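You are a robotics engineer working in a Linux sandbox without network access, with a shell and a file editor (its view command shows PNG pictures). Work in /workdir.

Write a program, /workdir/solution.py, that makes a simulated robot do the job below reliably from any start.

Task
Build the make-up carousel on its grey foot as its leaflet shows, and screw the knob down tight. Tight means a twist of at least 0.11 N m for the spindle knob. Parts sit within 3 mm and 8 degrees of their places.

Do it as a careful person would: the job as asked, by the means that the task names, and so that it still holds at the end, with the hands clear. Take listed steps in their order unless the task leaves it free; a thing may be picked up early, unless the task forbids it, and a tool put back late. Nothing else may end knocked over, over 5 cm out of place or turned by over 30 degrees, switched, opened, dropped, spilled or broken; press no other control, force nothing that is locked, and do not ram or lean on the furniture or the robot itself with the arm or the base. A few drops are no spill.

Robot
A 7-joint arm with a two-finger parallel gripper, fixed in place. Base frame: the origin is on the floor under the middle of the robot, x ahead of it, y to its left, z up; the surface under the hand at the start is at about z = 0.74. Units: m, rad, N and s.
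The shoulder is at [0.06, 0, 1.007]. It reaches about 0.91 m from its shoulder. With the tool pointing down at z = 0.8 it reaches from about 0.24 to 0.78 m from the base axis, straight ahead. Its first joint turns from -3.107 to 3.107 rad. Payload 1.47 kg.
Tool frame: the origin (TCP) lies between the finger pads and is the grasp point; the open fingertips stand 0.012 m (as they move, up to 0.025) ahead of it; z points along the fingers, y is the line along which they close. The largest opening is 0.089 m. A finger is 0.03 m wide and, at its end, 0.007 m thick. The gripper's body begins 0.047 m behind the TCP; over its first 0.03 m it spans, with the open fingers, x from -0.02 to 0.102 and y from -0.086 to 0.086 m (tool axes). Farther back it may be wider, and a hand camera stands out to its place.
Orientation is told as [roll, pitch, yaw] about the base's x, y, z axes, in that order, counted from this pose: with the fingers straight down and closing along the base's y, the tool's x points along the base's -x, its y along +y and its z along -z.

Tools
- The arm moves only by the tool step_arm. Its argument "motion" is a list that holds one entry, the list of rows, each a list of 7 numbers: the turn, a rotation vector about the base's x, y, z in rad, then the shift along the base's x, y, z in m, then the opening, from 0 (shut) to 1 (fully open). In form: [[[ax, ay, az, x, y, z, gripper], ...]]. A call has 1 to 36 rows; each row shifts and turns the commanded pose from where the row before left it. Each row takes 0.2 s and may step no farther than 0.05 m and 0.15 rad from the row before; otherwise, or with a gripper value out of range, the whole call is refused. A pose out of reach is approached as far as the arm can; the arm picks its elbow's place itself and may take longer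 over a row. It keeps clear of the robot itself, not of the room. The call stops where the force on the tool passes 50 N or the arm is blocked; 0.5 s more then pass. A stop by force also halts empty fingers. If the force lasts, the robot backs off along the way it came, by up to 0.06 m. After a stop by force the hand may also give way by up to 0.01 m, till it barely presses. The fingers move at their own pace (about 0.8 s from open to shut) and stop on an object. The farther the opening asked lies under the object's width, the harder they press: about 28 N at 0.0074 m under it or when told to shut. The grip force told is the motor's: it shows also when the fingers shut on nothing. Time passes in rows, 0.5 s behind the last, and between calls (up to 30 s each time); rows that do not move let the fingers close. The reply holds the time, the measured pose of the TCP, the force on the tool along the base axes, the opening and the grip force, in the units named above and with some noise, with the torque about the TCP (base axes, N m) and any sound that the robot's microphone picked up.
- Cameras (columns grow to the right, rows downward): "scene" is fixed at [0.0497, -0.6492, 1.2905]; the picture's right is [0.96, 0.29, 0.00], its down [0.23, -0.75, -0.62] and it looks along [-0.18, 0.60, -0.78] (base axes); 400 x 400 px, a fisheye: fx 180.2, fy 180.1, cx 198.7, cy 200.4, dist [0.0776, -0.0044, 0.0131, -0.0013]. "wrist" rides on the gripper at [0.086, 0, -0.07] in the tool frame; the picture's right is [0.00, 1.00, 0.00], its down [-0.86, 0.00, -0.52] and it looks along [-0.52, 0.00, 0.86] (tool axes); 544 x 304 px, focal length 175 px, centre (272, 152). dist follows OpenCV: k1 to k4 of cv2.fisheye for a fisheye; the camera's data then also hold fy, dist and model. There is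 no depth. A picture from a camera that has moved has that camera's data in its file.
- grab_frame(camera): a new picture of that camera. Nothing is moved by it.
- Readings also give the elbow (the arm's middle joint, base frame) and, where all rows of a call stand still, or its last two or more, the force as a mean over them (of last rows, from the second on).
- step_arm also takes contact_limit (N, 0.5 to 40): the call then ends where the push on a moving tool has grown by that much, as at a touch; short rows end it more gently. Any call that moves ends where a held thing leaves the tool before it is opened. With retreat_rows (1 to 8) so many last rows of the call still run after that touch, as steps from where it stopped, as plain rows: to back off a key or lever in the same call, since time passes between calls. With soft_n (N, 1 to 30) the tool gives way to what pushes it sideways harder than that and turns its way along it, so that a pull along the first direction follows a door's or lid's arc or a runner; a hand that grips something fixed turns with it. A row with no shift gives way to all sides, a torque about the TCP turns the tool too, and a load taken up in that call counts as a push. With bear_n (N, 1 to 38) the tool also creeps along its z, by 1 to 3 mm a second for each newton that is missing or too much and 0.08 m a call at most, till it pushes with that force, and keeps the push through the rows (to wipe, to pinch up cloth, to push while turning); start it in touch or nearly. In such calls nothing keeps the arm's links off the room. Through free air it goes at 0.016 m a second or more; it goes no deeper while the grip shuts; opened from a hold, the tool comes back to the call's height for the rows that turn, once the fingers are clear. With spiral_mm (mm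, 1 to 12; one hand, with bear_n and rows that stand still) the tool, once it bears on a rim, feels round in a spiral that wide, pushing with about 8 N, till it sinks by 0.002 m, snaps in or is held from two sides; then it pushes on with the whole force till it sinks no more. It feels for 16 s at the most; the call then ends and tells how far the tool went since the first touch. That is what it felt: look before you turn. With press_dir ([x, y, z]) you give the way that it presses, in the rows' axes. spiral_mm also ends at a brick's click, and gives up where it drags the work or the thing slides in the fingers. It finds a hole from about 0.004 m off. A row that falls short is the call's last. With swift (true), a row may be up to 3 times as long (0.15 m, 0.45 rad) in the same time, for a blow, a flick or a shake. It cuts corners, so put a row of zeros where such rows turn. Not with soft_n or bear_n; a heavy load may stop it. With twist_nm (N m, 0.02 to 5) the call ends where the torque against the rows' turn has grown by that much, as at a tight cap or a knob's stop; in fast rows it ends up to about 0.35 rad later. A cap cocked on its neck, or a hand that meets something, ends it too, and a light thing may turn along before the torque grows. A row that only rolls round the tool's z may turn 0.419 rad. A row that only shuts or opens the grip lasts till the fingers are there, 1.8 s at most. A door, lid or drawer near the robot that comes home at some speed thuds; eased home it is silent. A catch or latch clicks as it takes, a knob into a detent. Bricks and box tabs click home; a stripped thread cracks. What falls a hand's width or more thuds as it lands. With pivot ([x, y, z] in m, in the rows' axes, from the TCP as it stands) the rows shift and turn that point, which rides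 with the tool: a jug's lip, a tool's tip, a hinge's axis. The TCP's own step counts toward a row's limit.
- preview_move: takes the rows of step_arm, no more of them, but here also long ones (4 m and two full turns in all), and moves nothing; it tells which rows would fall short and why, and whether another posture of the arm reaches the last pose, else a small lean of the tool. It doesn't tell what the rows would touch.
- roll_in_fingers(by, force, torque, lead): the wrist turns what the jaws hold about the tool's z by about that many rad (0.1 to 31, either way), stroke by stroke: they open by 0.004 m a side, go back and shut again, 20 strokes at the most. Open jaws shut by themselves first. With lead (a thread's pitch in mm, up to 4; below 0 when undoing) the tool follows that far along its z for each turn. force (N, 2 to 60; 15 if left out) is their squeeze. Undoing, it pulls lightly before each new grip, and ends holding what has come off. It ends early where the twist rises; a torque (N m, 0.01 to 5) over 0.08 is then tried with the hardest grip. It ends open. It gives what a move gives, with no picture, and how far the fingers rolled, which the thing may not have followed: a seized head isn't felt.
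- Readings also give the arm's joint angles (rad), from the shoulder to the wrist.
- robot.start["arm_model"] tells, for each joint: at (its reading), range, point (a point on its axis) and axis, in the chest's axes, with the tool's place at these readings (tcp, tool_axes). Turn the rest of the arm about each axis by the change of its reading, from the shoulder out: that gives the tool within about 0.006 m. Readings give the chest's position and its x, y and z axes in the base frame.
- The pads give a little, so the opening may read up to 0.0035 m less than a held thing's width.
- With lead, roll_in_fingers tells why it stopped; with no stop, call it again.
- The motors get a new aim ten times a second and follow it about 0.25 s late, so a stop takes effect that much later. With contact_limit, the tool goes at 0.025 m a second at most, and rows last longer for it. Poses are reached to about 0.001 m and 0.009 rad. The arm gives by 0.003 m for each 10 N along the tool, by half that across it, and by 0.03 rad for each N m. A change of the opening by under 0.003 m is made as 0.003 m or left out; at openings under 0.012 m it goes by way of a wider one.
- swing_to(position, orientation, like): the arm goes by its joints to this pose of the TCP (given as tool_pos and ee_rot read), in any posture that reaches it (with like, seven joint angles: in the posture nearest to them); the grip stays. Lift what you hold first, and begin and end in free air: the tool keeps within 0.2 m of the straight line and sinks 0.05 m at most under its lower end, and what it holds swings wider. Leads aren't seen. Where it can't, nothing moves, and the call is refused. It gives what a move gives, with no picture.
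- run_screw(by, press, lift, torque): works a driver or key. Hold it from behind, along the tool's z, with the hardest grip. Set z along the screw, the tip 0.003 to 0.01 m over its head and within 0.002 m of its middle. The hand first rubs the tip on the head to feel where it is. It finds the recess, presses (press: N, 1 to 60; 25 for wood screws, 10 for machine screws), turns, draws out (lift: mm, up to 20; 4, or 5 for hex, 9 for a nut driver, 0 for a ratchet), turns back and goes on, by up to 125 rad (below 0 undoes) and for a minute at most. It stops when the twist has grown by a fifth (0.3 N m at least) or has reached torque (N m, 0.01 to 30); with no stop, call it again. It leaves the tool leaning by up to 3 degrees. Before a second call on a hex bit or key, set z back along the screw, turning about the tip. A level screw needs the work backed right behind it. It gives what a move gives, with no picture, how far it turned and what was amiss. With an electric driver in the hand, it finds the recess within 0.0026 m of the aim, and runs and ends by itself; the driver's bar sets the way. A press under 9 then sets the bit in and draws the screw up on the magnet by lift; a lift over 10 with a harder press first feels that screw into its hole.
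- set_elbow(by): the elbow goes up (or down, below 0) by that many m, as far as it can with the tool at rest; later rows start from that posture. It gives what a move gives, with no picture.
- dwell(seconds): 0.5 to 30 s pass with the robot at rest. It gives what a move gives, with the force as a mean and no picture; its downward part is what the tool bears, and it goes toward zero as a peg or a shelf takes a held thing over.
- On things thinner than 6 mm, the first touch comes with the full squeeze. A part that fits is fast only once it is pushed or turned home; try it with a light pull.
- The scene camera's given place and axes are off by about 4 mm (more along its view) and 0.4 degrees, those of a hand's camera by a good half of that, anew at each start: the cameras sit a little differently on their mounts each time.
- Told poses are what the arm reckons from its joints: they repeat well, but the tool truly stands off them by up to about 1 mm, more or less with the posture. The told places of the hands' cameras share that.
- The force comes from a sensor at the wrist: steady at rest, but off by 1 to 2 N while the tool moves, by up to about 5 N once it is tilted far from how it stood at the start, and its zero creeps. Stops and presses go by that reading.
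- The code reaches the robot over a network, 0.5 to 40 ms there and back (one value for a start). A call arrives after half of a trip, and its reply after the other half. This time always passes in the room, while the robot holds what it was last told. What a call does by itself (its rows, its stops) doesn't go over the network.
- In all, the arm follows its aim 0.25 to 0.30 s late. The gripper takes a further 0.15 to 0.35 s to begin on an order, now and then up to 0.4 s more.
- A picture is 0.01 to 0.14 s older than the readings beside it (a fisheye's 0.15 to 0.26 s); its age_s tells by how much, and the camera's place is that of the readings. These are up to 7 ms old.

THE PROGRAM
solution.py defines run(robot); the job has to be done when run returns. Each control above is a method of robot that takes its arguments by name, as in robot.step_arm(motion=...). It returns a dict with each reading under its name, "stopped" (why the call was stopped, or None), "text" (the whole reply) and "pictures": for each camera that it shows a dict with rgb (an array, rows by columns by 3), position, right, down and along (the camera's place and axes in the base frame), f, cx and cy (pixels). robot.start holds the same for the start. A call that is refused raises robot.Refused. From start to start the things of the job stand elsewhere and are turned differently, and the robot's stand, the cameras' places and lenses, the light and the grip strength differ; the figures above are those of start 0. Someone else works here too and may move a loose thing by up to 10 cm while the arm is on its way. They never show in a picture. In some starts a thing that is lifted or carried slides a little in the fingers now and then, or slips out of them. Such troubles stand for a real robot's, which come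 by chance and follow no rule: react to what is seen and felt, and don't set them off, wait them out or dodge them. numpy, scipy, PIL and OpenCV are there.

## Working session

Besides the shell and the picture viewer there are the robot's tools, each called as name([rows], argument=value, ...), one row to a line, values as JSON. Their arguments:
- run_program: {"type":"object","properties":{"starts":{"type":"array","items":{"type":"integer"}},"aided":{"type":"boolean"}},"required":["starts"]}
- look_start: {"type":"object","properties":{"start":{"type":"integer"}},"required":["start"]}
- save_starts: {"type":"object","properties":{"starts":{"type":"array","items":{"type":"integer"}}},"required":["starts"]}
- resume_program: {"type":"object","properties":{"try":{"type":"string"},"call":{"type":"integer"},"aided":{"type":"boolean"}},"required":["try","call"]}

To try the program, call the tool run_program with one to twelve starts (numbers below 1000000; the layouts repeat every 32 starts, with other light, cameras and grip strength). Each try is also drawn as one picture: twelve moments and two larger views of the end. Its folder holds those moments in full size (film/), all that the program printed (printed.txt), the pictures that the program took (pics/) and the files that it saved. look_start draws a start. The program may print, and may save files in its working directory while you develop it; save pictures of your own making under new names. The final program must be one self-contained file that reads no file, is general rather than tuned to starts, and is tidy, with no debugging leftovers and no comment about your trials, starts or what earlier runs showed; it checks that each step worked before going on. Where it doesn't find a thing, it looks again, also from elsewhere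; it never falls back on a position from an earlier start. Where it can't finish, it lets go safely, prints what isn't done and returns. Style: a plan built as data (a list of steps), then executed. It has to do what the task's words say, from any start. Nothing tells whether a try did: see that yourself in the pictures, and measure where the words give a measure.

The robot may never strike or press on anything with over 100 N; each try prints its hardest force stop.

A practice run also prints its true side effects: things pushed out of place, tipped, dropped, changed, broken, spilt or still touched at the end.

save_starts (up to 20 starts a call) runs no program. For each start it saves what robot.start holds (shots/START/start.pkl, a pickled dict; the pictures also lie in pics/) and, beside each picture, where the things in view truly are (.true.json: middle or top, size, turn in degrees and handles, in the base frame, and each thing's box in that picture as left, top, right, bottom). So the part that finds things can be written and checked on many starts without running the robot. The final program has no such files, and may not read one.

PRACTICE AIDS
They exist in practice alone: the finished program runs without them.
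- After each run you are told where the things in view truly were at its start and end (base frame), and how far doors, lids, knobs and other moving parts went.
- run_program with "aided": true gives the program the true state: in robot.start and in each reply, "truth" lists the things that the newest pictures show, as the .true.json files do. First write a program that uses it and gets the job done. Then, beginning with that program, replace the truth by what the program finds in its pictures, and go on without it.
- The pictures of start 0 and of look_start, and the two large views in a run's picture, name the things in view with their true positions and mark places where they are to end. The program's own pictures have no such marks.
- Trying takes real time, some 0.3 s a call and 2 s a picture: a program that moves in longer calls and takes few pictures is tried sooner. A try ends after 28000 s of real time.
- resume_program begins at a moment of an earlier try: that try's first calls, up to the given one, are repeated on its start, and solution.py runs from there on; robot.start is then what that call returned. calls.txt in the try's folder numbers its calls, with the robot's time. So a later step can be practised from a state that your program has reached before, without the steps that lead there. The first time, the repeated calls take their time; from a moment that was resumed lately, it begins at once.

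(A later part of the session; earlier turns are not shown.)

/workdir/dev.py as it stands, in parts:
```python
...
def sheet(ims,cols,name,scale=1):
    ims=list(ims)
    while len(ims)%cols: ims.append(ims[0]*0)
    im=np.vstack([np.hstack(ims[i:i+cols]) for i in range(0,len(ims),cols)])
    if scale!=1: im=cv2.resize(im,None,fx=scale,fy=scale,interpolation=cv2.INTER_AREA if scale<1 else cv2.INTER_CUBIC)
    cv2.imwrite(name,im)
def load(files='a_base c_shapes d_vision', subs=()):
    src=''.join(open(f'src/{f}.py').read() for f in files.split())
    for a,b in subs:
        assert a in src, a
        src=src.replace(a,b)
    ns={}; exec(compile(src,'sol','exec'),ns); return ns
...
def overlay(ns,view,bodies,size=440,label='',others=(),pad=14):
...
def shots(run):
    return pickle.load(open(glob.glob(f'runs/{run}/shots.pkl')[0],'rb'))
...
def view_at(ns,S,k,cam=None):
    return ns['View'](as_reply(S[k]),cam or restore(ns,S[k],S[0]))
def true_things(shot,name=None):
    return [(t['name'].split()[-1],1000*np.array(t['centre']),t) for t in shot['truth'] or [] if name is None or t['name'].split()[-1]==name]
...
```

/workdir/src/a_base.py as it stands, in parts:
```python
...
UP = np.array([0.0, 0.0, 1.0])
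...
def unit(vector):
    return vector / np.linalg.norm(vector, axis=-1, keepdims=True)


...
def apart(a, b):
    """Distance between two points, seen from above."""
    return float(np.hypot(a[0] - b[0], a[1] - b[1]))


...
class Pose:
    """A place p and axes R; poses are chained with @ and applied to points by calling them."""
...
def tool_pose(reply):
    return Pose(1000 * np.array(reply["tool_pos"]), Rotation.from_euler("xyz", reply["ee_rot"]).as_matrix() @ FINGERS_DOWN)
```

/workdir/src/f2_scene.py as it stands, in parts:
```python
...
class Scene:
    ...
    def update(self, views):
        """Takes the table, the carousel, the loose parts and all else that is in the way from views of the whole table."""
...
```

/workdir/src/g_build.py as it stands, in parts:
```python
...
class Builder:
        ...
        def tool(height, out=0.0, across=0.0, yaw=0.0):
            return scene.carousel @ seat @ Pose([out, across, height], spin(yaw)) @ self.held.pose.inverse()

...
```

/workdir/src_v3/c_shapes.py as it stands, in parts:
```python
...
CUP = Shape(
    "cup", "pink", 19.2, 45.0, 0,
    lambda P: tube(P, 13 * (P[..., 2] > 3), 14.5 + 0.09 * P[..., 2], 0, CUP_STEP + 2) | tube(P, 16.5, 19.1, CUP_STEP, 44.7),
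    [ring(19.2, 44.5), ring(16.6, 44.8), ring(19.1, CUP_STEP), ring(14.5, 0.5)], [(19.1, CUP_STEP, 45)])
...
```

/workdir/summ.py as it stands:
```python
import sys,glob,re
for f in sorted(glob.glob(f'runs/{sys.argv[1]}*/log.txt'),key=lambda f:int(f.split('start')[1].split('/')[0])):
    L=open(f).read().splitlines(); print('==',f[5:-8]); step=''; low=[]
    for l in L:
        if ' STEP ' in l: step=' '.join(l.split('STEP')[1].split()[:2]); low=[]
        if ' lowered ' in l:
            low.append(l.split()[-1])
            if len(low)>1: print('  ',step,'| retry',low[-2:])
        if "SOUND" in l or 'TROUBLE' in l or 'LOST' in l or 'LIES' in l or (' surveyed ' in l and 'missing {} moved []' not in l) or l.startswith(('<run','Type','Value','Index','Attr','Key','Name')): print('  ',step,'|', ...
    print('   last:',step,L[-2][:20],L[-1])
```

run_program(starts=[0,2,4,5,6,7,8,9,10,11], aided=true)

```text
start 0: the program ran to its end; ended at 1165 s after 646 calls; force stops 0; side effects: none; picture: runs/031_start0/film.png
truly, at the start (base frame, m): carousel foot middle [0.451, -0.114, 0.812], turned -179.0 degrees; turntable dish middle [0.329, 0.072, 0.752], turned -173.0 degrees; grooved column middle [0.469, -0.54, 0.785], turned 91.0 degrees; dish divider middle [0.515, -0.335, 0.775], turned -180.0 degrees; dish divider middle [0.515, -0.375, 0.775], turned -180.0 degrees; dish divider middle [0.515, -0.415, 0.775], turned -180.0 degrees; dish divider middle [0.515, -0.455, 0.775], turned -180.0 degrees; cup deck middle [0.519, 0.053, 0.748], turned -92.0 degrees; brush cup middle [0.445, -0.262, 0.762], turned -164.0 degrees; brush cup middle [0.286, -0.587, 0.762], turned 48.0 degrees; brush cup middle [0.554, -0.221, 0.762], turned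 180.0 degrees; brush cup middle [0.421, -0.358, 0.762], turned -134.0 degrees; bearing ball middle [0.294, -0.1, 0.748], turned -92.0 degrees; bearing ball middle [0.389, -0.462, 0.748], turned -108.0 degrees; bearing ball middle [0.29, -0.155, 0.748], turned -34.0 degrees; bearing ball middle [0.368, -0.405, 0.748], turned 172.0 degrees
truly, at the end (base frame, m): carousel foot middle [0.451, -0.114, 0.812], turned -179.0 degrees; turntable dish middle [0.452, -0.115, 0.78], turned 157.0 degrees; grooved column middle [0.451, -0.115, 0.817], turned 84.0 degrees; dish divider middle [0.406, -0.11, 0.802], turned 174.0 degrees; dish divider middle [0.447, -0.16, 0.802], turned -95.0 degrees; dish divider middle [0.498, -0.119, 0.802], turned -6.0 degrees; cup deck middle [0.452, -0.115, 0.865], turned -95.0 degrees; brush cup middle [0.418, -0.143, 0.864], turned -77.0 degrees; brush cup middle [0.424, -0.081, 0.864], turned 94.0 degrees; brush cup middle [0.477, -0.151, 0.875], turned -153.0 degrees; brush cup middle [0.486, -0.087, 0.864], turned -50.0 degrees; spindle knob middle [0.451, -0.114, 0.888], turned 20.0 degrees; carousel leaflet middle [0.736, -0.101, 0.873], turned -86.0 degrees; divider block middle [0.515, -0.395, 0.748], turned -90.0 degrees; ball block middle [0.26, -0.37, 0.746], turned -90.0 degrees

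start 2: the program ran to its end; ended at 1190 s after 663 calls; force stops 0; side effects: none; picture: runs/031_start2/film.png
truly, at the start (base frame, m): carousel foot middle [0.521, 0.416, 0.812], turned -86.0 degrees; turntable dish middle [0.414, 0.611, 0.752], turned -93.0 degrees; grooved column middle [0.47, 0.104, 0.785], turned -179.0 degrees; dish divider middle [0.615, 0.295, 0.775], turned 174.0 degrees; dish divider middle [0.611, 0.255, 0.775], turned 174.0 degrees; dish divider middle [0.606, 0.215, 0.775], turned 174.0 degrees; dish divider middle [0.602, 0.175, 0.775], turned 174.0 degrees; cup deck middle [0.641, 0.607, 0.748], turned -178.0 degrees; brush cup middle [0.535, 0.038, 0.762], turned -159.0 degrees; brush cup middle [0.721, 0.085, 0.762], turned -66.0 degrees; brush cup middle [0.45, 0.291, 0.762], turned -66.0 degrees; brush cup middle [0.423, 0.174, 0.762], turned -159.0 degrees; bearing ball middle [0.524, 0.145, 0.748], turned -48.0 degrees; bearing ball middle [0.506, 0.253, 0.748], turned -23.0 degrees; bearing ball middle [0.411, 0.227, 0.748], turned -41.0 degrees; bearing ball middle [0.35, 0.043, 0.748], turned 90.0 degrees
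truly, at the end (base frame, m): turntable dish middle [0.522, 0.416, 0.78], turned -90.0 degrees; dish divider middle [0.496, 0.379, 0.802], turned -125.0 degrees; cup deck middle [0.522, 0.417, 0.865], turned 147.0 degrees; brush cup middle [0.513, 0.46, 0.864], turned -50.0 degrees; brush cup middle [0.479, 0.408, 0.864], turned 52.0 degrees; brush cup middle [0.531, 0.374, 0.864], turned 102.0 degrees; brush cup middle [0.561, 0.427, 0.875], turned -179.0 degrees; spindle knob middle [0.521, 0.417, 0.888], turned -69.0 degrees; ball block middle [0.36, 0.23, 0.746], turned -90.0 degrees; divider block middle [0.608, 0.235, 0.748], turned -96.0 degrees

start 4: the program ran to its end; ended at 1154 s after 634 calls; force stops 0; side effects: none; picture: runs/031_start4/film.png
truly, at the start (base frame, m): carousel foot middle [0.376, -0.174, 0.812], turned -84.0 degrees; turntable dish middle [0.31, 0.05, 0.752], turned 18.0 degrees; grooved column middle [0.388, -0.436, 0.785], turned -118.0 degrees; dish divider middle [0.545, -0.303, 0.775], turned 180.0 degrees; dish divider middle [0.545, -0.343, 0.775], turned 180.0 degrees; dish divider middle [0.544, -0.383, 0.775], turned 180.0 degrees; dish divider middle [0.544, -0.423, 0.775], turned 180.0 degrees; cup deck middle [0.521, 0.042, 0.748], turned 99.0 degrees; brush cup middle [0.565, -0.196, 0.762], turned 5.0 degrees; brush cup middle [0.31, -0.629, 0.762], turned 35.0 degrees; brush cup middle [0.32, -0.43, 0.762], turned 14.0 degrees; brush cup middle [0.454, -0.537, 0.762], turned 111.0 degrees; spindle collar middle [0.325, -0.521, 0.745], turned -122.0 degrees; spindle knob middle [0.336, -0.311, 0.753], turned -44.0 degrees; ball block middle [0.26, -0.37, 0.746], turned -90.0 degrees
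truly, at the end (base frame, m): carousel foot middle [0.376, -0.173, 0.812], turned -83.0 degrees; turntable dish middle [0.376, -0.173, 0.78], turned -4.0 degrees; grooved column middle [0.376, -0.173, 0.817], turned -110.0 degrees; dish divider middle [0.333, -0.158, 0.802], turned 160.0 degrees; dish divider middle [0.419, -0.189, 0.802], turned -21.0 degrees; cup deck middle [0.376, -0.174, 0.865], turned 70.0 degrees; brush cup middle [0.336, -0.192, 0.864], turned 131.0 degrees; brush cup middle [0.395, -0.214, 0.864], turned 41.0 degrees; brush cup middle [0.416, -0.155, 0.864], turned 95.0 degrees; brush cup middle [0.358, -0.133, 0.864], turned 151.0 degrees; spindle collar middle [0.376, -0.173, 0.868], turned -102.0 degrees; spindle knob middle [0.376, -0.173, 0.888], turned -12.0 degrees; ball block middle [0.26, -0.37, 0.746], turned -90.0 degrees; divider block middle [0.542, -0.365, 0.748], turned -87.0 degrees; carousel leaflet middle [0.757, -0.198, 0.873], turned -80.0 degrees

start 5: the program ran to its end; ended at 1160 s after 633 calls; force stops 0; side effects: none; picture: runs/031_start5/film.png
truly, at the start (base frame, m): carousel foot middle [0.43, -0.174, 0.812], turned -80.0 degrees; turntable dish middle [0.309, 0.073, 0.752], turned 72.0 degrees; grooved column middle [0.306, -0.104, 0.785], turned -167.0 degrees; dish divider middle [0.483, -0.34, 0.775], turned 178.0 degrees; dish divider middle [0.482, -0.38, 0.775], turned 178.0 degrees; dish divider middle [0.481, -0.42, 0.775], turned 178.0 degrees; dish divider middle [0.48, -0.46, 0.775], turned 178.0 degrees; cup deck middle [0.506, 0.05, 0.748], turned -92.0 degrees; brush cup middle [0.554, -0.215, 0.762], turned 134.0 degrees; brush cup middle [0.386, -0.387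, 0.762], turned -145.0 degrees; brush cup middle [0.525, -0.573, 0.762], turned 5.0 degrees; brush cup middle [0.389, -0.456, 0.762], turned -141.0 degrees; bearing ball middle [0.319, -0.222, 0.748], turned 65.0 degrees; bearing ball middle [0.322, -0.36, 0.748], turned -50.0 degrees; bearing ball middle [0.319, -0.399, 0.748], turned 49.0 degrees; bearing ball middle [0.447, -0.293, 0.748], turned -71.0 degrees
truly, at the end (base frame, m): turntable dish middle [0.43, -0.175, 0.78], turned 34.0 degrees; dish divider middle [0.387, -0.162, 0.802], turned 163.0 degrees; dish divider middle [0.417, -0.219, 0.802], turned -107.0 degrees; cup deck middle [0.43, -0.175, 0.865], turned -106.0 degrees; brush cup middle [0.451, -0.214, 0.864], turned 133.0 degrees; brush cup middle [0.412, -0.139, 0.875], turned -145.0 degrees; brush cup middle [0.391, -0.197, 0.864], turned -54.0 degrees; brush cup middle [0.468, -0.154, 0.864], turned -51.0 degrees; spindle knob middle [0.43, -0.175, 0.888], turned -95.0 degrees; divider block middle [0.481, -0.4, 0.748], turned -92.0 degrees; ball block middle [0.26, -0.37, 0.746], turned -90.0 degrees; carousel leaflet middle [0.74, -0.26, 0.873], turned -83.0 degrees

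start 6: the program ran to its end; ended at 1220 s after 687 calls; force stops 0; side effects: none; picture: runs/031_start6/film.png
truly, at the start (base frame, m): carousel foot middle [0.448, 0.311, 0.812], turned -34.0 degrees; turntable dish middle [0.205, 0.387, 0.752], turned -51.0 degrees; grooved column middle [0.3, 0.288, 0.785], turned 43.0 degrees; dish divider middle [0.628, 0.253, 0.775], turned -114.0 degrees; dish divider middle [0.664, 0.236, 0.775], turned -114.0 degrees; dish divider middle [0.701, 0.22, 0.775], turned -114.0 degrees; dish divider middle [0.737, 0.204, 0.775], turned -114.0 degrees; cup deck middle [0.374, 0.512, 0.748], turned 128.0 degrees; brush cup middle [0.553, 0.072, 0.762], turned 6.0 degrees; brush cup middle [0.586, -0.03, 0.762], turned -54.0 degrees; brush cup middle [0.574, 0.154, 0.762], turned -40.0 degrees; brush cup middle [0.62, 0.107, 0.762], turned 43.0 degrees; bearing ball middle [0.55, 0.259, 0.748], turned -145.0 degrees; bearing ball middle [0.652, -0.036, 0.748], turned 19.0 degrees; bearing ball middle [0.617, 0.01, 0.748], turned 173.0 degrees; bearing ball middle [0.387, 0.22, 0.748], turned 43.0 degrees
truly, at the end (base frame, m): carousel foot middle [0.448, 0.311, 0.812], turned -34.0 degrees; turntable dish middle [0.448, 0.311, 0.78], turned -84.0 degrees; grooved column middle [0.448, 0.311, 0.817], turned 23.0 degrees; dish divider middle [0.406, 0.295, 0.802], turned -159.0 degrees; dish divider middle [0.466, 0.269, 0.802], turned -68.0 degrees; cup deck middle [0.448, 0.311, 0.865], turned 113.0 degrees; brush cup middle [0.404, 0.327, 0.875], turned -8.0 degrees; brush cup middle [0.465, 0.352, 0.864], turned 13.0 degrees; brush cup middle [0.432, 0.271, 0.864], turned 13.0 degrees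; brush cup middle [0.489, 0.295, 0.864], turned 2.0 degrees; spindle knob middle [0.448, 0.311, 0.888], turned 21.0 degrees; ball block middle [0.445, 0.064, 0.746], turned -45.0 degrees

start 7: the program ran to its end; ended at 812 s after 540 calls; force stops 0; side effects: none; picture: runs/031_start7/film.png
truly, at the start (base frame, m): carousel foot middle [0.218, 0.432, 0.812], turned 74.0 degrees; turntable dish middle [0.021, 0.353, 0.752], turned 0.0 degrees; grooved column middle [0.613, 0.51, 0.785], turned -50.0 degrees; dish divider middle [0.381, 0.549, 0.775], turned -87.0 degrees; dish divider middle [0.421, 0.551, 0.775], turned -87.0 degrees; dish divider middle [0.461, 0.553, 0.775], turned -87.0 degrees; dish divider middle [0.501, 0.556, 0.775], turned -87.0 degrees; cup deck middle [0.02, 0.545, 0.748], turned 7.0 degrees; brush cup middle [0.473, 0.435, 0.762], turned 80.0 degrees; brush cup middle [0.241, 0.567, 0.762], turned 128.0 degrees; brush cup middle [0.577, 0.607, 0.762], turned -51.0 degrees; brush cup middle [0.642, 0.327, 0.762], turned 97.0 degrees; bearing ball middle [0.193, 0.626, 0.748], turned -152.0 degrees; spindle collar middle [0.486, 0.367, 0.745], turned 34.0 degrees; spindle knob middle [0.186, 0.307, 0.753], turned 140.0 degrees
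truly, at the end (base frame, m): carousel foot middle [0.218, 0.432, 0.812], turned 74.0 degrees; turntable dish middle [0.218, 0.432, 0.78], turned -28.0 degrees; grooved column middle [0.218, 0.432, 0.817], turned 22.0 degrees; dish divider middle [0.261, 0.45, 0.802], turned 24.0 degrees; dish divider middle [0.404, 0.549, 0.787], turned -73.0 degrees; dish divider middle [0.2, 0.473, 0.802], turned 114.0 degrees; cup deck middle [0.02, 0.545, 0.748], turned 7.0 degrees; brush cup middle [0.473, 0.435, 0.762], turned 80.0 degrees; brush cup middle [0.241, 0.567, 0.762], turned 128.0 degrees; brush cup middle [0.577, 0.607, 0.762], turned -51.0 degrees; brush cup middle [0.642, 0.327, 0.762], turned 97.0 degrees; spindle collar middle [0.486, 0.367, 0.745], turned 34.0 degrees; spindle knob middle [0.186, 0.307, 0.753], turned 140.0 degrees; ball block middle [0.42, 0.31, 0.746], turned 0.0 degrees
not done: divider 3 into its groove

start 8: the program ran to its end; ended at 1238 s after 704 calls; force stops 0; side effects: none; picture: runs/031_start8/film.png
truly, at the start (base frame, m): carousel foot middle [0.283, 0.594, 0.812], turned -45.0 degrees; turntable dish middle [0.054, 0.667, 0.752], turned -45.0 degrees; grooved column middle [0.421, 0.67, 0.785], turned -45.0 degrees; dish divider middle [0.458, 0.531, 0.775], turned -131.0 degrees; dish divider middle [0.488, 0.505, 0.775], turned -131.0 degrees; dish divider middle [0.518, 0.479, 0.775], turned -131.0 degrees; dish divider middle [0.549, 0.453, 0.775], turned -131.0 degrees; cup deck middle [0.196, 0.8, 0.748], turned -46.0 degrees; brush cup middle [0.472, 0.291, 0.762], turned 65.0 degrees; brush cup middle [0.365, 0.405, 0.762], turned 180.0 degrees; brush cup middle [0.345, 0.486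, 0.762], turned -6.0 degrees; brush cup middle [0.552, 0.36, 0.762], turned 47.0 degrees; bearing ball middle [0.217, 0.681, 0.748], turned 2.0 degrees; bearing ball middle [0.172, 0.624, 0.748], turned -9.0 degrees; bearing ball middle [0.134, 0.579, 0.748], turned -155.0 degrees; spindle collar middle [0.647, 0.443, 0.745], turned 2.0 degrees
truly, at the end (base frame, m): turntable dish middle [0.283, 0.595, 0.78], turned -74.0 degrees; dish divider middle [0.243, 0.575, 0.802], turned -155.0 degrees; dish divider middle [0.303, 0.554, 0.802], turned -65.0 degrees; cup deck middle [0.283, 0.594, 0.865], turned -64.0 degrees; brush cup middle [0.242, 0.608, 0.864], turned 35.0 degrees; brush cup middle [0.297, 0.636, 0.864], turned -163.0 degrees; brush cup middle [0.321, 0.579, 0.875], turned 19.0 degrees; brush cup middle [0.27, 0.552, 0.864], turned 88.0 degrees; spindle knob middle [0.283, 0.594, 0.888], turned 65.0 degrees; ball block middle [0.304, 0.346, 0.746], turned -45.0 degrees

start 9: the program ran to its end; ended at 730 s after 494 calls; force stops 0; side effects: none; picture: runs/031_start9/film.png
truly, at the start (base frame, m): carousel foot middle [0.23, 0.514, 0.812], turned 46.0 degrees; turntable dish middle [0.024, 0.379, 0.752], turned -3.0 degrees; grooved column middle [0.594, 0.443, 0.785], turned 145.0 degrees; dish divider middle [0.424, 0.578, 0.775], turned -88.0 degrees; dish divider middle [0.464, 0.58, 0.775], turned -88.0 degrees; dish divider middle [0.504, 0.581, 0.775], turned -88.0 degrees; dish divider middle [0.544, 0.583, 0.775], turned -88.0 degrees; cup deck middle [0.033, 0.559, 0.748], turned -1.0 degrees; brush cup middle [0.234, 0.314, 0.762], turned -17.0 degrees; brush cup middle [0.37, 0.44, 0.762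], turned 19.0 degrees; brush cup middle [0.515, 0.396, 0.762], turned 111.0 degrees; brush cup middle [0.375, 0.368, 0.762], turned 152.0 degrees; bearing ball middle [0.497, 0.266, 0.748], turned -159.0 degrees; bearing ball middle [0.596, 0.382, 0.748], turned -45.0 degrees; bearing ball middle [0.288, 0.389, 0.748], turned -4.0 degrees; bearing ball middle [0.402, 0.494, 0.748], turned -9.0 degrees
truly, at the end (base frame, m): carousel foot middle [0.23, 0.514, 0.812], turned 46.0 degrees; turntable dish middle [0.23, 0.514, 0.78], turned -31.0 degrees; grooved column middle [0.23, 0.514, 0.817], turned 164.0 degrees; dish divider middle [0.273, 0.502, 0.802], turned -14.0 degrees; dish divider middle [-0.004, 0.38, 0.742], turned -90.0 degrees; dish divider middle [0.029, 0.378, 0.77], turned -90.0 degrees; dish divider middle [0.544, 0.583, 0.775], turned -88.0 degrees; cup deck middle [0.033, 0.559, 0.748], turned -1.0 degrees; brush cup middle [0.234, 0.314, 0.762], turned -17.0 degrees; brush cup middle [0.37, 0.44, 0.762], turned 19.0 degrees; brush cup middle [0.515, 0.396, 0.762], turned 111.0 degrees; brush cup middle [0.375, 0.368, 0.762], turned 152.0 degrees; spindle collar middle [0.656, 0.323, 0.745], turned 59.0 degrees; spindle knob middle [0.149, 0.363, 0.753], turned -80.0 degrees; ball block middle [0.42, 0.31, 0.746], turned 0.0 degrees
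not done: divider 2 into its groove

start 10: the program ran to its end; ended at 1183 s after 659 calls; force stops 0; side effects: none; picture: runs/031_start10/film.png
truly, at the start (base frame, m): carousel foot middle [0.165, 0.544, 0.812], turned -75.0 degrees; turntable dish middle [-0.023, 0.442, 0.752], turned 0.0 degrees; grooved column middle [0.426, 0.494, 0.785], turned -29.0 degrees; dish divider middle [0.342, 0.633, 0.775], turned -92.0 degrees; dish divider middle [0.382, 0.632, 0.775], turned -92.0 degrees; dish divider middle [0.422, 0.631, 0.775], turned -92.0 degrees; dish divider middle [0.462, 0.629, 0.775], turned -92.0 degrees; cup deck middle [-0.034, 0.635, 0.748], turned -3.0 degrees; brush cup middle [0.147, 0.41, 0.762], turned 1.0 degrees; brush cup middle [0.526, 0.682, 0.762], turned 46.0 degrees; brush cup middle [0.29, 0.477, 0.762], turned 168.0 degrees; brush cup middle [0.226, 0.666, 0.762], turned -100.0 degrees; bearing ball middle [0.307, 0.551, 0.748], turned 104.0 degrees; bearing ball middle [0.413, 0.42, 0.748], turned 69.0 degrees; bearing ball middle [0.221, 0.422, 0.748], turned 5.0 degrees; spindle collar middle [0.527, 0.561, 0.745], turned 70.0 degrees
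truly, at the end (base frame, m): turntable dish middle [0.165, 0.544, 0.78], turned -16.0 degrees; dish divider middle [0.208, 0.528, 0.802], turned -20.0 degrees; dish divider middle [0.181, 0.586, 0.802], turned 69.0 degrees; dish divider middle [0.149, 0.501, 0.802], turned -110.0 degrees; cup deck middle [0.165, 0.544, 0.865], turned -21.0 degrees; brush cup middle [0.124, 0.526, 0.864], turned 102.0 degrees; brush cup middle [0.183, 0.504, 0.864], turned 99.0 degrees; brush cup middle [0.146, 0.584, 0.864], turned -97.0 degrees; brush cup middle [0.205, 0.562, 0.864], turned 18.0 degrees; spindle collar middle [0.165, 0.544, 0.868], turned 125.0 degrees; spindle knob middle [0.165, 0.544, 0.888], turned 166.0 degrees; ball block middle [0.37, 0.36, 0.746], turned 0.0 degrees

start 11: the program ran to its end; ended at 1316 s after 724 calls; force stops 0; side effects: none; picture: runs/031_start11/film.png
truly, at the start (base frame, m): carousel foot middle [0.328, 0.532, 0.812], turned -48.0 degrees; turntable dish middle [0.132, 0.613, 0.752], turned -42.0 degrees; grooved column middle [0.628, 0.301, 0.785], turned -109.0 degrees; dish divider middle [0.533, 0.48, 0.775], turned -135.0 degrees; dish divider middle [0.561, 0.451, 0.775], turned -135.0 degrees; dish divider middle [0.59, 0.423, 0.775], turned -135.0 degrees; dish divider middle [0.618, 0.395, 0.775], turned -135.0 degrees; cup deck middle [0.257, 0.766, 0.748], turned -47.0 degrees; brush cup middle [0.229, 0.453, 0.762], turned 141.0 degrees; brush cup middle [0.477, 0.401, 0.762], turned -171.0 degrees; brush cup middle [0.534, 0.336, 0.762], turned 117.0 degrees; brush cup middle [0.503, 0.24, 0.762], turned -10.0 degrees; bearing ball middle [0.441, 0.276, 0.748], turned -27.0 degrees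; bearing ball middle [0.301, 0.664, 0.748], turned -23.0 degrees; bearing ball middle [0.449, 0.51, 0.748], turned 14.0 degrees; bearing ball middle [0.188, 0.503, 0.748], turned -178.0 degrees
truly, at the end (base frame, m): turntable dish middle [0.328, 0.532, 0.78], turned -59.0 degrees; dish divider middle [0.284, 0.52, 0.802], turned -166.0 degrees; dish divider middle [0.339, 0.488, 0.802], turned -76.0 degrees; cup deck middle [0.328, 0.531, 0.865], turned -74.0 degrees; brush cup middle [0.367, 0.51, 0.864], turned -104.0 degrees; brush cup middle [0.346, 0.568, 0.875], turned -156.0 degrees; brush cup middle [0.307, 0.493, 0.864], turned 152.0 degrees; brush cup middle [0.289, 0.552, 0.864], turned -45.0 degrees; spindle knob middle [0.328, 0.532, 0.888], turned 29.0 degrees; ball block middle [0.375, 0.276, 0.746], turned -45.0 degrees
```

```bash
cd /workdir; python summ.py 031; for s in 0 2 5; do echo == $s; grep -A100 "STEP cup 1" runs/031_start$s/log.txt | grep -E "level|seated|hold|gripped|seat cost" | cut -c1-175; done
```

```text
== 031_start0
   last: cup 4 [1158 #127 c642] sea cpu 65
== 031_start2
   last: cup 4 [1183 #128 c659] sea cpu 65
== 031_start4
   last: cup 4 [1147 #124 c630] sea cpu 64
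== 031_start5
   last: cup 4 [1153 #124 c629] sea cpu 64
== 031_start6
   cup 3 | [1060 #114 c591] TROUBLE the cup is not in the fingers || []
   cup 3 | [1060 #115 c592] LOST cup [-0.05  0.   49.2 ] r[3.115, -0.407, 0.0] [620.1 107.3 789.2] r[3.114, -0.413, 0.0] 
   cup 3 | [1100 #126 c628] LIES cup {((0.574, 0.154, 0.762), 0, -40.0), ((0.465, 0.352, 0.864), 0, 13.0), ((0.404, 0.327, 0.875), 15, -8.0), ((0.695, 0.11, 0.762), 0, 39.0)}
   last: cup 4 [1213 #138 c683] sea cpu 100
== 031_start7
   divider 2 | [496 #66 c315] TROUBLE stopped in row 6: the held thing left the tool; the commanded pose is now the measured one || ['stopped in 
   divider 2 | [496 #67 c316] LOST divider [-0.4  -0.05 60.6 ] r[-3.14, 0.001, -0.0] [369.8 543.  845. ] r[-2.892, 1.214, -0.002] 
   divider 2 | [536 #78 c352] LIES divider {((0.404, 0.549, 0.787), 0, -73.0), ((0.261, 0.45, 0.802), 0, 24.0), ((0.461, 0.553, 0.775), 0, -87.0), ((0.501, 0.556, 0.775), 0, -87.0)}
   divider 3 | [612 #84 c390] TROUBLE the hand cannot get at the divider || []
   divider 3 | [652 #95 c426] TROUBLE the hand cannot get at the divider || []
   divider 3 | [697 #106 c461] TROUBLE the hand cannot get at the divider || []
   divider 3 | [747 #117 c496] TROUBLE the hand cannot get at the divider || []
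   divider 3 | [797 #128 c531] TROUBLE the hand cannot get at the divider || []
   last: divider 3 [797 #128 c531] TROU cpu 90
== 031_start8
   ball 4 | [233 #34 c148] TROUBLE the cup is not where it was || []
   last: cup 4 [1229 #139 c697] sea cpu 69
== 031_start9
   divider 1 | retry ['84.70', '84.70']
   divider 1 | retry ['84.70', '-0.10']
   divider 2 | [501 #68 c326] TROUBLE the hand cannot get at the divider || []
   divider 2 | [586 #82 c380] TROUBLE the hand cannot get at the divider || []
   divider 2 | [622 #93 c416] TROUBLE the hand cannot get at the divider || []
   divider 2 | [670 #104 c451] surveyed missing {'divider': 1} moved [] carousel [229.15 513.71 740.  ] r[0.0, 0.0, -0.262]
   divider 2 | [670 #104 c451] TROUBLE the hand cannot get at the divider || []
   divider 2 | [716 #115 c486] TROUBLE the hand cannot get at the divider || []
   last: divider 2 [716 #115 c486] TROU cpu 70
== 031_start10
   last: cup 4 [1176 #127 c654] sea cpu 66
== 031_start11
   cup 2 | retry ['19.00', '18.80']
   cup 2 | retry ['18.80', '20.00']
   cup 2 | retry ['20.00', '18.60']
   cup 2 | retry ['18.60', '15.30']
   last: cup 4 [1308 #138 c720] sea cpu 66
== 0
[1004 #106 c542] gripped cup [-0.19  0.04 49.  ] r[-2.9, 1.205, -0.003] 0.49 | err [ 0.5 -0.5 -0.5] yaw 0 tilt 0
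[1006 #106 c543] seat cost 0.13
[1014 #107 c547] hold cup [-0.19  0.04 49.  ] r[-2.9, 1.205, -0.003] 0.00 0.41 0.41 | err [-0.1  0.   0.7] yaw 0 tilt 0
[1018 #108 c550] hold cup [-0.19  0.04 49.  ] r[-2.9, 1.205, -0.003] -0.50 0.35 0.35 | err [ 0.5  0.2 -0. ] yaw 0 tilt 0
[1024 #108 c553]   level 15.50 True 15.80 [ 0.13 -0.04 -0.03] [-0.02, 0.04, 0.0]
[1031 #109 c559] seated cup [-0.26  0.29  0.02] r[0.008, 0.005, 0.003] 0.76 0.00 0.55 0.55 | err [ 0.2 -0.1  0. ] yaw 0 tilt 0
[1049 #112 c570] gripped cup [-0.14 -0.09 48.2 ] r[-2.492, 1.909, 0.003] 0.56 | err [-0.2 -0.4 -0.5] yaw 0 tilt 0
[1050 #112 c571] seat cost 0.36
[1061 #113 c576] hold cup [-0.14 -0.09 48.2 ] r[-2.492, 1.909, 0.003] 0.00 0.46 0.46 | err [-0.1 -0.5  0.3] yaw 0 tilt 0
[1066 #114 c579] hold cup [-0.14 -0.09 48.2 ] r[-2.492, 1.909, 0.003] 0.00 0.39 0.39 | err [ 0.4 -0.1 -0.2] yaw 0 tilt 0
[1071 #114 c582]   level 15.50 True 15.60 [0.18 0.12 0.92] [0.0, 0.0, 0.0]
[1078 #115 c588] seated cup [ 0.53 -1.19 -0.08] r[-0.026, -0.012, 0.002] 0.60 0.00 0.45 0.45 | err [ 0.3  0.  -0. ] yaw 0 tilt 0
[1093 #118 c598] gripped cup [-0.05 -0.04 49.  ] r[-2.904, 1.198, 0.0] 0.53 | err [ 0.3  0.2 -0.5] yaw 0 tilt 0
[1094 #118 c599] seat cost 0.46
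[1101 #119 c603] hold cup [-0.05 -0.04 49.  ] r[-2.904, 1.198, 0.0] 0.00 0.40 0.40 | err [ 0.6 -0.   0.5] yaw 0 tilt 0
[1106 #120 c606] hold cup [-0.05 -0.04 49.  ] r[-2.904, 1.198, 0.0] 0.00 0.37 0.37 | err [ 0.3  0.1 -0.2] yaw 0 tilt 0
[1111 #120 c609]   level 15.50 True 15.90 [0.02 0.02 0.11] [0.01, 0.03, -0.01]
[1118 #121 c615] seated cup [-0.11  0.01  0.5 ] r[0.003, -0.003, -0.0] 0.67 0.50 0.43 0.43 | err [-0.2  0.2 -0. ] yaw 0 tilt 0
[1134 #124 c625] gripped cup [-0.25  0.13 48.1 ] r[2.899, -1.206, 0.001] 0.54 | err [ 0.6 -0.1 -0.5] yaw 0 tilt 0
[1136 #124 c626] seat cost 1.00
[1141 #125 c630] hold cup [-0.25  0.13 48.1 ] r[2.899, -1.206, 0.001] 0.00 0.44 0.44 | err [ 0.7 -0.4  0.2] yaw 0 tilt 0
[1146 #126 c633] hold cup [-0.25  0.13 48.1 ] r[2.899, -1.206, 0.001] 0.00 0.40 0.40 | err [ 0.3 -0.2 -0.4] yaw 0 tilt 0
[1152 #126 c636]   level 15.50 True 15.60 [-0.02 -0.02  0.06] [0.01, 0.01, -0.01]
[1158 #127 c642] seated cup [-0.38  0.27  0.42] r[0.029, -0.008, -0.002] 0.16 18.50 0.25 0.15 | err [  3.    2.3 -11. ] yaw 0 tilt 16
== 2
[1016 #107 c560] gripped cup [-0.25  0.03 50.  ] r[3.032, 0.816, -0.001] 0.54 | err [ 0.1  0.  -0.5] yaw 0 tilt 0
[1018 #107 c561] seat cost 0.07
[1025 #108 c565] hold cup [-0.25  0.03 50.  ] r[3.032, 0.816, -0.001] 0.00 0.48 0.48 | err [ 0.2 -0.  -0.3] yaw 0 tilt 0
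[1030 #109 c568] hold cup [-0.25  0.03 50.  ] r[3.032, 0.816, -0.001] 0.00 0.42 0.42 | err [ 0.2  0.3 -0.3] yaw 0 tilt 0
[1035 #109 c571]   level 15.50 True 15.50 [ 0.11 -0.18  0.18] [-0.03, 0.07, -0.01]
[1042 #110 c577] seated cup [-0.22  0.02  0.23] r[-0.011, -0.006, -0.001] 0.12 20.50 0.22 0.14 | err [  3.6  -2.6 -11. ] yaw 0 tilt 18
[1058 #113 c587] gripped cup [-0.37  0.05 49.9 ] r[3.142, 0.004, 0.003] 0.63 | err [-0.2 -0.5 -0.5] yaw 0 tilt 0
[1060 #113 c588] seat cost 0.45
[1069 #114 c592] hold cup [-0.37  0.05 49.9 ] r[3.142, 0.004, 0.003] 0.00 0.39 0.39 | err [ 0.8 -0.6 -0.2] yaw 0 tilt 0
[1074 #115 c595] hold cup [-0.37  0.05 49.9 ] r[3.142, 0.004, 0.003] 0.00 0.38 0.38 | err [ 0.5  0.2 -0.1] yaw 0 tilt 0
[1079 #115 c598]   level 15.50 True 15.00 [ 0.13 -0.1  -0.16] [-0.05, 0.1, -0.02]
[1086 #116 c604] seated cup [ 0.4  -0.27  0.22] r[-0.003, -0.001, 0.001] 0.58 -0.50 0.44 0.44 | err [-0.2 -0.3 -0. ] yaw 0 tilt 0
[1110 #119 c615] gripped cup [ 0.28 -0.09 49.4 ] r[2.221, -2.22, 0.002] 0.50 | err [ 0.4  0.2 -0.5] yaw 0 tilt 0
[1112 #119 c616] seat cost 0.35
[1121 #120 c620] hold cup [ 0.28 -0.09 49.4 ] r[2.221, -2.22, 0.002] 0.00 0.45 0.45 | err [ 0.3 -0.3 -0.3] yaw 0 tilt 0
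[1126 #121 c623] hold cup [ 0.28 -0.09 49.4 ] r[2.221, -2.22, 0.002] 0.00 0.42 0.42 | err [ 0.4 -0.   0.5] yaw 0 tilt 0
[1132 #121 c626]   level 15.50 True 15.10 [ 0.03  0.03 -0.17] [-0.06, 0.1, -0.02]
[1139 #122 c632] seated cup [-0.14  0.04  0.62] r[0.008, -0.0, 0.001] 0.67 0.50 0.43 0.43 | err [-0.9 -0.1 -0. ] yaw 0 tilt 0
[1156 #125 c642] gripped cup [ 0.18 -0.17 49.7 ] r[-2.496, 1.907, 0.004] 0.49 | err [ 0.1  0.5 -0.5] yaw 0 tilt 0
[1157 #125 c643] seat cost 0.47
[1166 #126 c647] hold cup [ 0.18 -0.17 49.7 ] r[-2.496, 1.907, 0.004] -1.50 0.41 0.41 | err [ 0.  -1.1 -0.1] yaw 0 tilt 0
[1171 #127 c650] hold cup [ 0.18 -0.17 49.7 ] r[-2.496, 1.907, 0.004] -1.50 0.37 0.37 | err [ 0.2 -0.6  0.1] yaw 0 tilt 1
[1176 #127 c653]   level 15.50 True 15.40 [0.25 0.13 0.23] [-0.06, 0.13, -0.02]
[1183 #128 c659] seated cup [ 0.04 -0.15  0.2 ] r[0.003, -0.003, 0.0] 0.57 0.00 0.41 0.41 | err [-0.3 -0.4 -0. ] yaw 0 tilt 0
== 5
[993 #103 c531] gripped cup [ 0.49  0.2  49.4 ] r[-2.721, 1.568, -0.004] 0.41 | err [-0.2 -0.7 -0.5] yaw 0 tilt 0
[995 #103 c532] seat cost 0.13
[1003 #104 c536] hold cup [ 0.49  0.2  49.4 ] r[-2.721, 1.568, -0.004] 0.00 0.40 0.40 | err [-0.4 -0.2 -0.2] yaw 0 tilt 0
[1007 #105 c539] hold cup [ 0.49  0.2  49.4 ] r[-2.721, 1.568, -0.004] -0.50 0.34 0.34 | err [-0.1 -0.3 -0.2] yaw 0 tilt 0
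[1013 #105 c542]   level 15.50 True 14.90 [ 0.   -0.06 -0.04] [0.05, 0.02, 0.0]
[1020 #106 c548] seated cup [-0.68  0.61  0.21] r[0.013, 0.016, 0.001] 0.79 0.50 0.54 0.54 | err [ 0.4 -0.4 -0. ] yaw 0 tilt 0
[1038 #109 c558] gripped cup [ 0.89 -0.01 48.1 ] r[-2.903, 1.2, 0.0] 0.46 | err [-0.2 -1.  -0.5] yaw 0 tilt 0
[1040 #109 c559] seat cost 0.37
[1047 #110 c563] hold cup [ 0.89 -0.01 48.1 ] r[-2.903, 1.2, 0.0] 0.00 0.41 0.41 | err [ 0.4 -0.8  0.1] yaw 0 tilt 0
[1052 #111 c566] hold cup [ 0.89 -0.01 48.1 ] r[-2.903, 1.2, 0.0] 0.00 0.39 0.39 | err [-0.2 -0.3  0.4] yaw 0 tilt 0
[1058 #111 c569]   level 15.50 True 15.30 [-0.01  0.05  0.5 ] [0.01, 0.0, 0.01]
[1065 #112 c575] seated cup [ 0.13 -0.24 -0.02] r[-0.006, 0.029, 0.0] 0.22 7.00 0.29 0.19 | err [ -3.4   1.9 -11. ] yaw 0 tilt 16
[1084 #115 c585] gripped cup [16.12 -0.03 51.37] r[-1.994, -1.986, 0.417] 0.46 | err [-0.1 -0.3 -0.5] yaw 0 tilt 0
[1085 #115 c586] seat cost 0.45
[1094 #116 c590] hold cup [16.12 -0.03 51.37] r[-1.994, -1.986, 0.417] 1.00 0.34 0.34 | err [ 0.3 -0.6  0.2] yaw 0 tilt 0
[1099 #117 c593] hold cup [16.12 -0.03 51.37] r[-1.994, -1.986, 0.417] 1.00 0.31 0.31 | err [-0.2 -0.1 -0.4] yaw 0 tilt 0
[1104 #117 c596]   level 15.50 True 15.20 [ 0.01  0.   -0.09] [0.1, 0.05, -0.05]
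[1112 #118 c602] seated cup [ 0.11 -0.1   0.12] r[0.002, 0.006, 0.0] 0.55 0.50 0.45 0.45 | err [ 0.3  0.1 -0. ] yaw 0 tilt 0
[1129 #121 c612] gripped cup [-0.93  0.14 49.1 ] r[-2.715, 1.577, -0.004] 0.41 | err [-0.5 -0.5 -0.5] yaw 0 tilt 0
[1130 #121 c613] seat cost 0.39
[1136 #122 c617] hold cup [-0.93  0.14 49.1 ] r[-2.715, 1.577, -0.004] -0.50 0.41 0.41 | err [-0.3 -0.3  0.2] yaw 0 tilt 0
[1141 #123 c620] hold cup [-0.93  0.14 49.1 ] r[-2.715, 1.577, -0.004] -0.50 0.35 0.35 | err [ 0.2 -0.5 -0. ] yaw 0 tilt 0
[1146 #123 c623]   level 15.50 True 16.00 [-0.16 -0.04 -0.02] [0.08, 0.0, 0.0]
[1153 #124 c629] seated cup [-0.07  0.23  0.3 ] r[0.005, 0.0, -0.0] 0.80 1.00 0.55 0.55 | err [-0.2  0.  -0. ] yaw 0 tilt 0
```

```bash
cd /workdir && cat > t23.py <<'E'
import dev,numpy as np,sys,glob
ns=dev.load('a_base b_arm c_shapes d_vision e_scene f1_grasp f2_scene'); globals().update({k:v for k,v in ns.items() if not k.startswith('__')})
np.set_printoptions(suppress=True,precision=1,linewidth=200)
ims=[]
for f in sorted(glob.glob('runs/031*')):
    S=dev.shots(f[5:])['shots']
    for k,x in enumerate(S):
        st=x['state']
        if x['tag'][:2]==['look','inspect'] and st['built'][-1][0]=='cup':
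            C=Pose(*st['carousel']); seat=C@Pose(*st['built'][-1][1]); tool=tool_pose(S[k-1]['reply'])
            c=seat(22.5*UP); n,p,t=min(dev.true_things(x,'cup'),key=lambda a:np.linalg.norm(a[1]-c))
            n0,p0,t0=min(dev.true_things(S[k-1],'cup'),key=lambda a:apart(a[1],c))
            d=dev.true_things(x,'deck')[0]; rad=unit((c-C.p)*[1,1,0]); tan=np.cross(UP,rad)
            d0=dev.true_things(S[k-1],'deck')
            e=p-c
            print(f[9:],len(st['built'])-16+1,'tilt',t['tilt'],'dz %.0f'%e[2],'tool xy',(e@tool.R)[:2],'rad,tan',np.array([e@rad,e@tan]),'| toolx.rad %.1f'%(tool.R[:,0]@rad),'before',np.array([(p0-c)@rad,(p0-c)@tan]),t0['tilt'],'deck r',round(apart(p0,d[1]),1), 'dyaw',d0 and d[2]['yaw']-d0[0][2]['yaw'])
            if t['tilt']>5: ims.append(dev.overlay(ns,dev.view_at(ns,S,k),[(CUP,seat)],size=300,pad=40))
dev.sheet(ims,3,'v/a.png')
E
python t23.py
```

```text
start0 2 tilt 0 dz -0 tool xy [-0.1 -0.1] rad,tan [-0.1  0.1] | toolx.rad 1.0 before [-0.1  0.1] 0 deck r 44.0 dyaw 0.0
start0 3 tilt 0 dz 0 tool xy [-0.4  0.2] rad,tan [0.3 0.3] | toolx.rad -1.0 before [0.3 0.3] 0 deck r 44.0 dyaw 0.0
start0 4 tilt 0 dz 0 tool xy [0.  0.1] rad,tan [-0.   0.1] | toolx.rad -1.0 before [ 0.8 -0.5] 0 deck r 44.8 dyaw 0.0
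start0 5 tilt 16 dz 11 tool xy [-2.3  3. ] rad,tan [-0.5 -3.7] | toolx.rad 0.9 before [-0.9  0.5] 0 deck r 43.3 dyaw 1.0
start10 2 tilt 0 dz 0 tool xy [-0.  0.] rad,tan [-0. -0.] | toolx.rad 1.0 before [0.4 0.9] 0 deck r 44.3 dyaw 0.0
start10 3 tilt 0 dz 0 tool xy [ 0.5 -0.5] rad,tan [0.5 0.5] | toolx.rad 1.0 before [-0.8 -0. ] 0 deck r 43.0 dyaw 0.0
start10 4 tilt 0 dz 0 tool xy [-0.1 -0.9] rad,tan [ 0.4 -0.8] | toolx.rad -1.0 before [0.8 0.1] 0 deck r 45.2 dyaw 0.0
start10 5 tilt 0 dz 0 tool xy [0.1 0.5] rad,tan [-0.1  0.5] | toolx.rad -0.8 before [-0.1  0.5] 0 deck r 43.9 dyaw -1.0
start11 2 tilt 14 dz 11 tool xy [-3.5 -2.2] rad,tan [-3.5  2.2] | toolx.rad 1.0 before [-1.1  0.1] 0 deck r 43.4 dyaw 0.0
start11 3 tilt 0 dz -0 tool xy [ 0.8 -1.4] rad,tan [-0.4 -1.5] | toolx.rad -1.0 before [-0.4 -1.5] 0 deck r 44.3 dyaw 3.0
start11 4 tilt 0 dz 0 tool xy [-0.6 -0. ] rad,tan [ 0.6 -0. ] | toolx.rad -1.0 before [ 0.6 -0. ] 0 deck r 44.7 dyaw 0.0
start11 5 tilt 0 dz -0 tool xy [ 0.8 -0.2] rad,tan [0.8 0.2] | toolx.rad 1.0 before [0.8 0.2] 0 deck r 44.3 dyaw -3.0
start2 2 tilt 18 dz 11 tool xy [-3.1 -3.2] rad,tan [-3.1  3.2] | toolx.rad 1.0 before [-0.8 -0.4] 0 deck r 43.9 dyaw 0.0
start2 3 tilt 0 dz 0 tool xy [0.3 0.1] rad,tan [ 0.3 -0.1] | toolx.rad 1.0 before [0.5 0.9] 0 deck r 44.1 dyaw -1.0
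start2 4 tilt 0 dz 0 tool xy [0.7 0.2] rad,tan [-0.8  0. ] | toolx.rad -1.0 before [ 0.2 -0.2] 0 deck r 44.9 dyaw 0.0
start2 5 tilt 0 dz 0 tool xy [0.3 0.4] rad,tan [-0.3  0.4] | toolx.rad -1.0 before [-0.5 -0.6] 1 deck r 43.7 dyaw 0.0
start4 2 tilt 0 dz 0 tool xy [ 0.  -0.9] rad,tan [0.  0.9] | toolx.rad 1.0 before [0.  0.9] 0 deck r 44.3 dyaw 0.0
start4 3 tilt 0 dz 0 tool xy [-0.7 -0.7] rad,tan [ 0.8 -0.5] | toolx.rad -1.0 before [-0.1 -0. ] 0 deck r 43.9 dyaw 0.0
start4 4 tilt 0 dz 0 tool xy [-0.1 -0.5] rad,tan [ 0.1 -0.5] | toolx.rad -1.0 before [ 0.1 -0.5] 0 deck r 43.9 dyaw 0.0
start4 5 tilt 0 dz 0 tool xy [ 0.3 -0.5] rad,tan [0.3 0.4] | toolx.rad 1.0 before [-1. -0.] 0 deck r 43.0 dyaw 0.0
start5 2 tilt 0 dz 0 tool xy [-0.1 -0.5] rad,tan [-0.1  0.5] | toolx.rad 1.0 before [-0.1  0.5] 0 deck r 43.4 dyaw 0.0
start5 3 tilt 16 dz 11 tool xy [ 3.9 -1.1] rad,tan [-3.4 -2.1] | toolx.rad -1.0 before [-0.2 -0.4] 0 deck r 43.4 dyaw 0.0
start5 4 tilt 0 dz 0 tool xy [-0.1 -0.1] rad,tan [ 0.1 -0.1] | toolx.rad -0.9 before [ 0.1 -0.1] 0 deck r 44.8 dyaw 0.0
start5 5 tilt 0 dz 0 tool xy [-0.2  0. ] rad,tan [-0.2 -0. ] | toolx.rad 1.0 before [-0.7 -0.9] 0 deck r 43.8 dyaw 0.0
start6 2 tilt 0 dz 0 tool xy [-0.1  0.2] rad,tan [-0.1 -0.2] | toolx.rad 1.0 before [-0.1 -0.2] 0 deck r 44.4 dyaw 1.0
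start6 3 tilt 15 dz 11 tool xy [-3.3  1.8] rad,tan [2.7 2.6] | toolx.rad -1.0 before [0.3 0.6] 0 deck r 44.4 dyaw 0.0
start6 4 tilt 0 dz 0 tool xy [0.1 0.5] rad,tan [-0.1  0.5] | toolx.rad -1.0 before [ 0.3 -0.5] 0 deck r 43.5 dyaw 0.0
start6 5 tilt 0 dz 0 tool xy [ 0.1 -0.1] rad,tan [0.1 0.1] | toolx.rad 1.0 before [0.1 0.1] 0 deck r 44.0 dyaw 0.0
start8 2 tilt 0 dz 0 tool xy [-0.1 -0. ] rad,tan [-0.1  0. ] | toolx.rad 1.0 before [-1.  -0.3] 0 deck r 43.7 dyaw 0.0
start8 3 tilt 0 dz 0 tool xy [-0.6  0.1] rad,tan [0.5 0.2] | toolx.rad -1.0 before [-0.4 -0.1] 0 deck r 43.7 dyaw 0.0
start8 4 tilt 0 dz 0 tool xy [0.4 0.5] rad,tan [-0.4  0.6] | toolx.rad -1.0 before [ 0.9 -0.1] 0 deck r 44.6 dyaw 0.0
start8 5 tilt 18 dz 11 tool xy [-5.4  1.7] rad,tan [-3.2 -1.8] | toolx.rad 1.0 before [0.2 0.5] 0 deck r 44.3 dyaw 1.0
```

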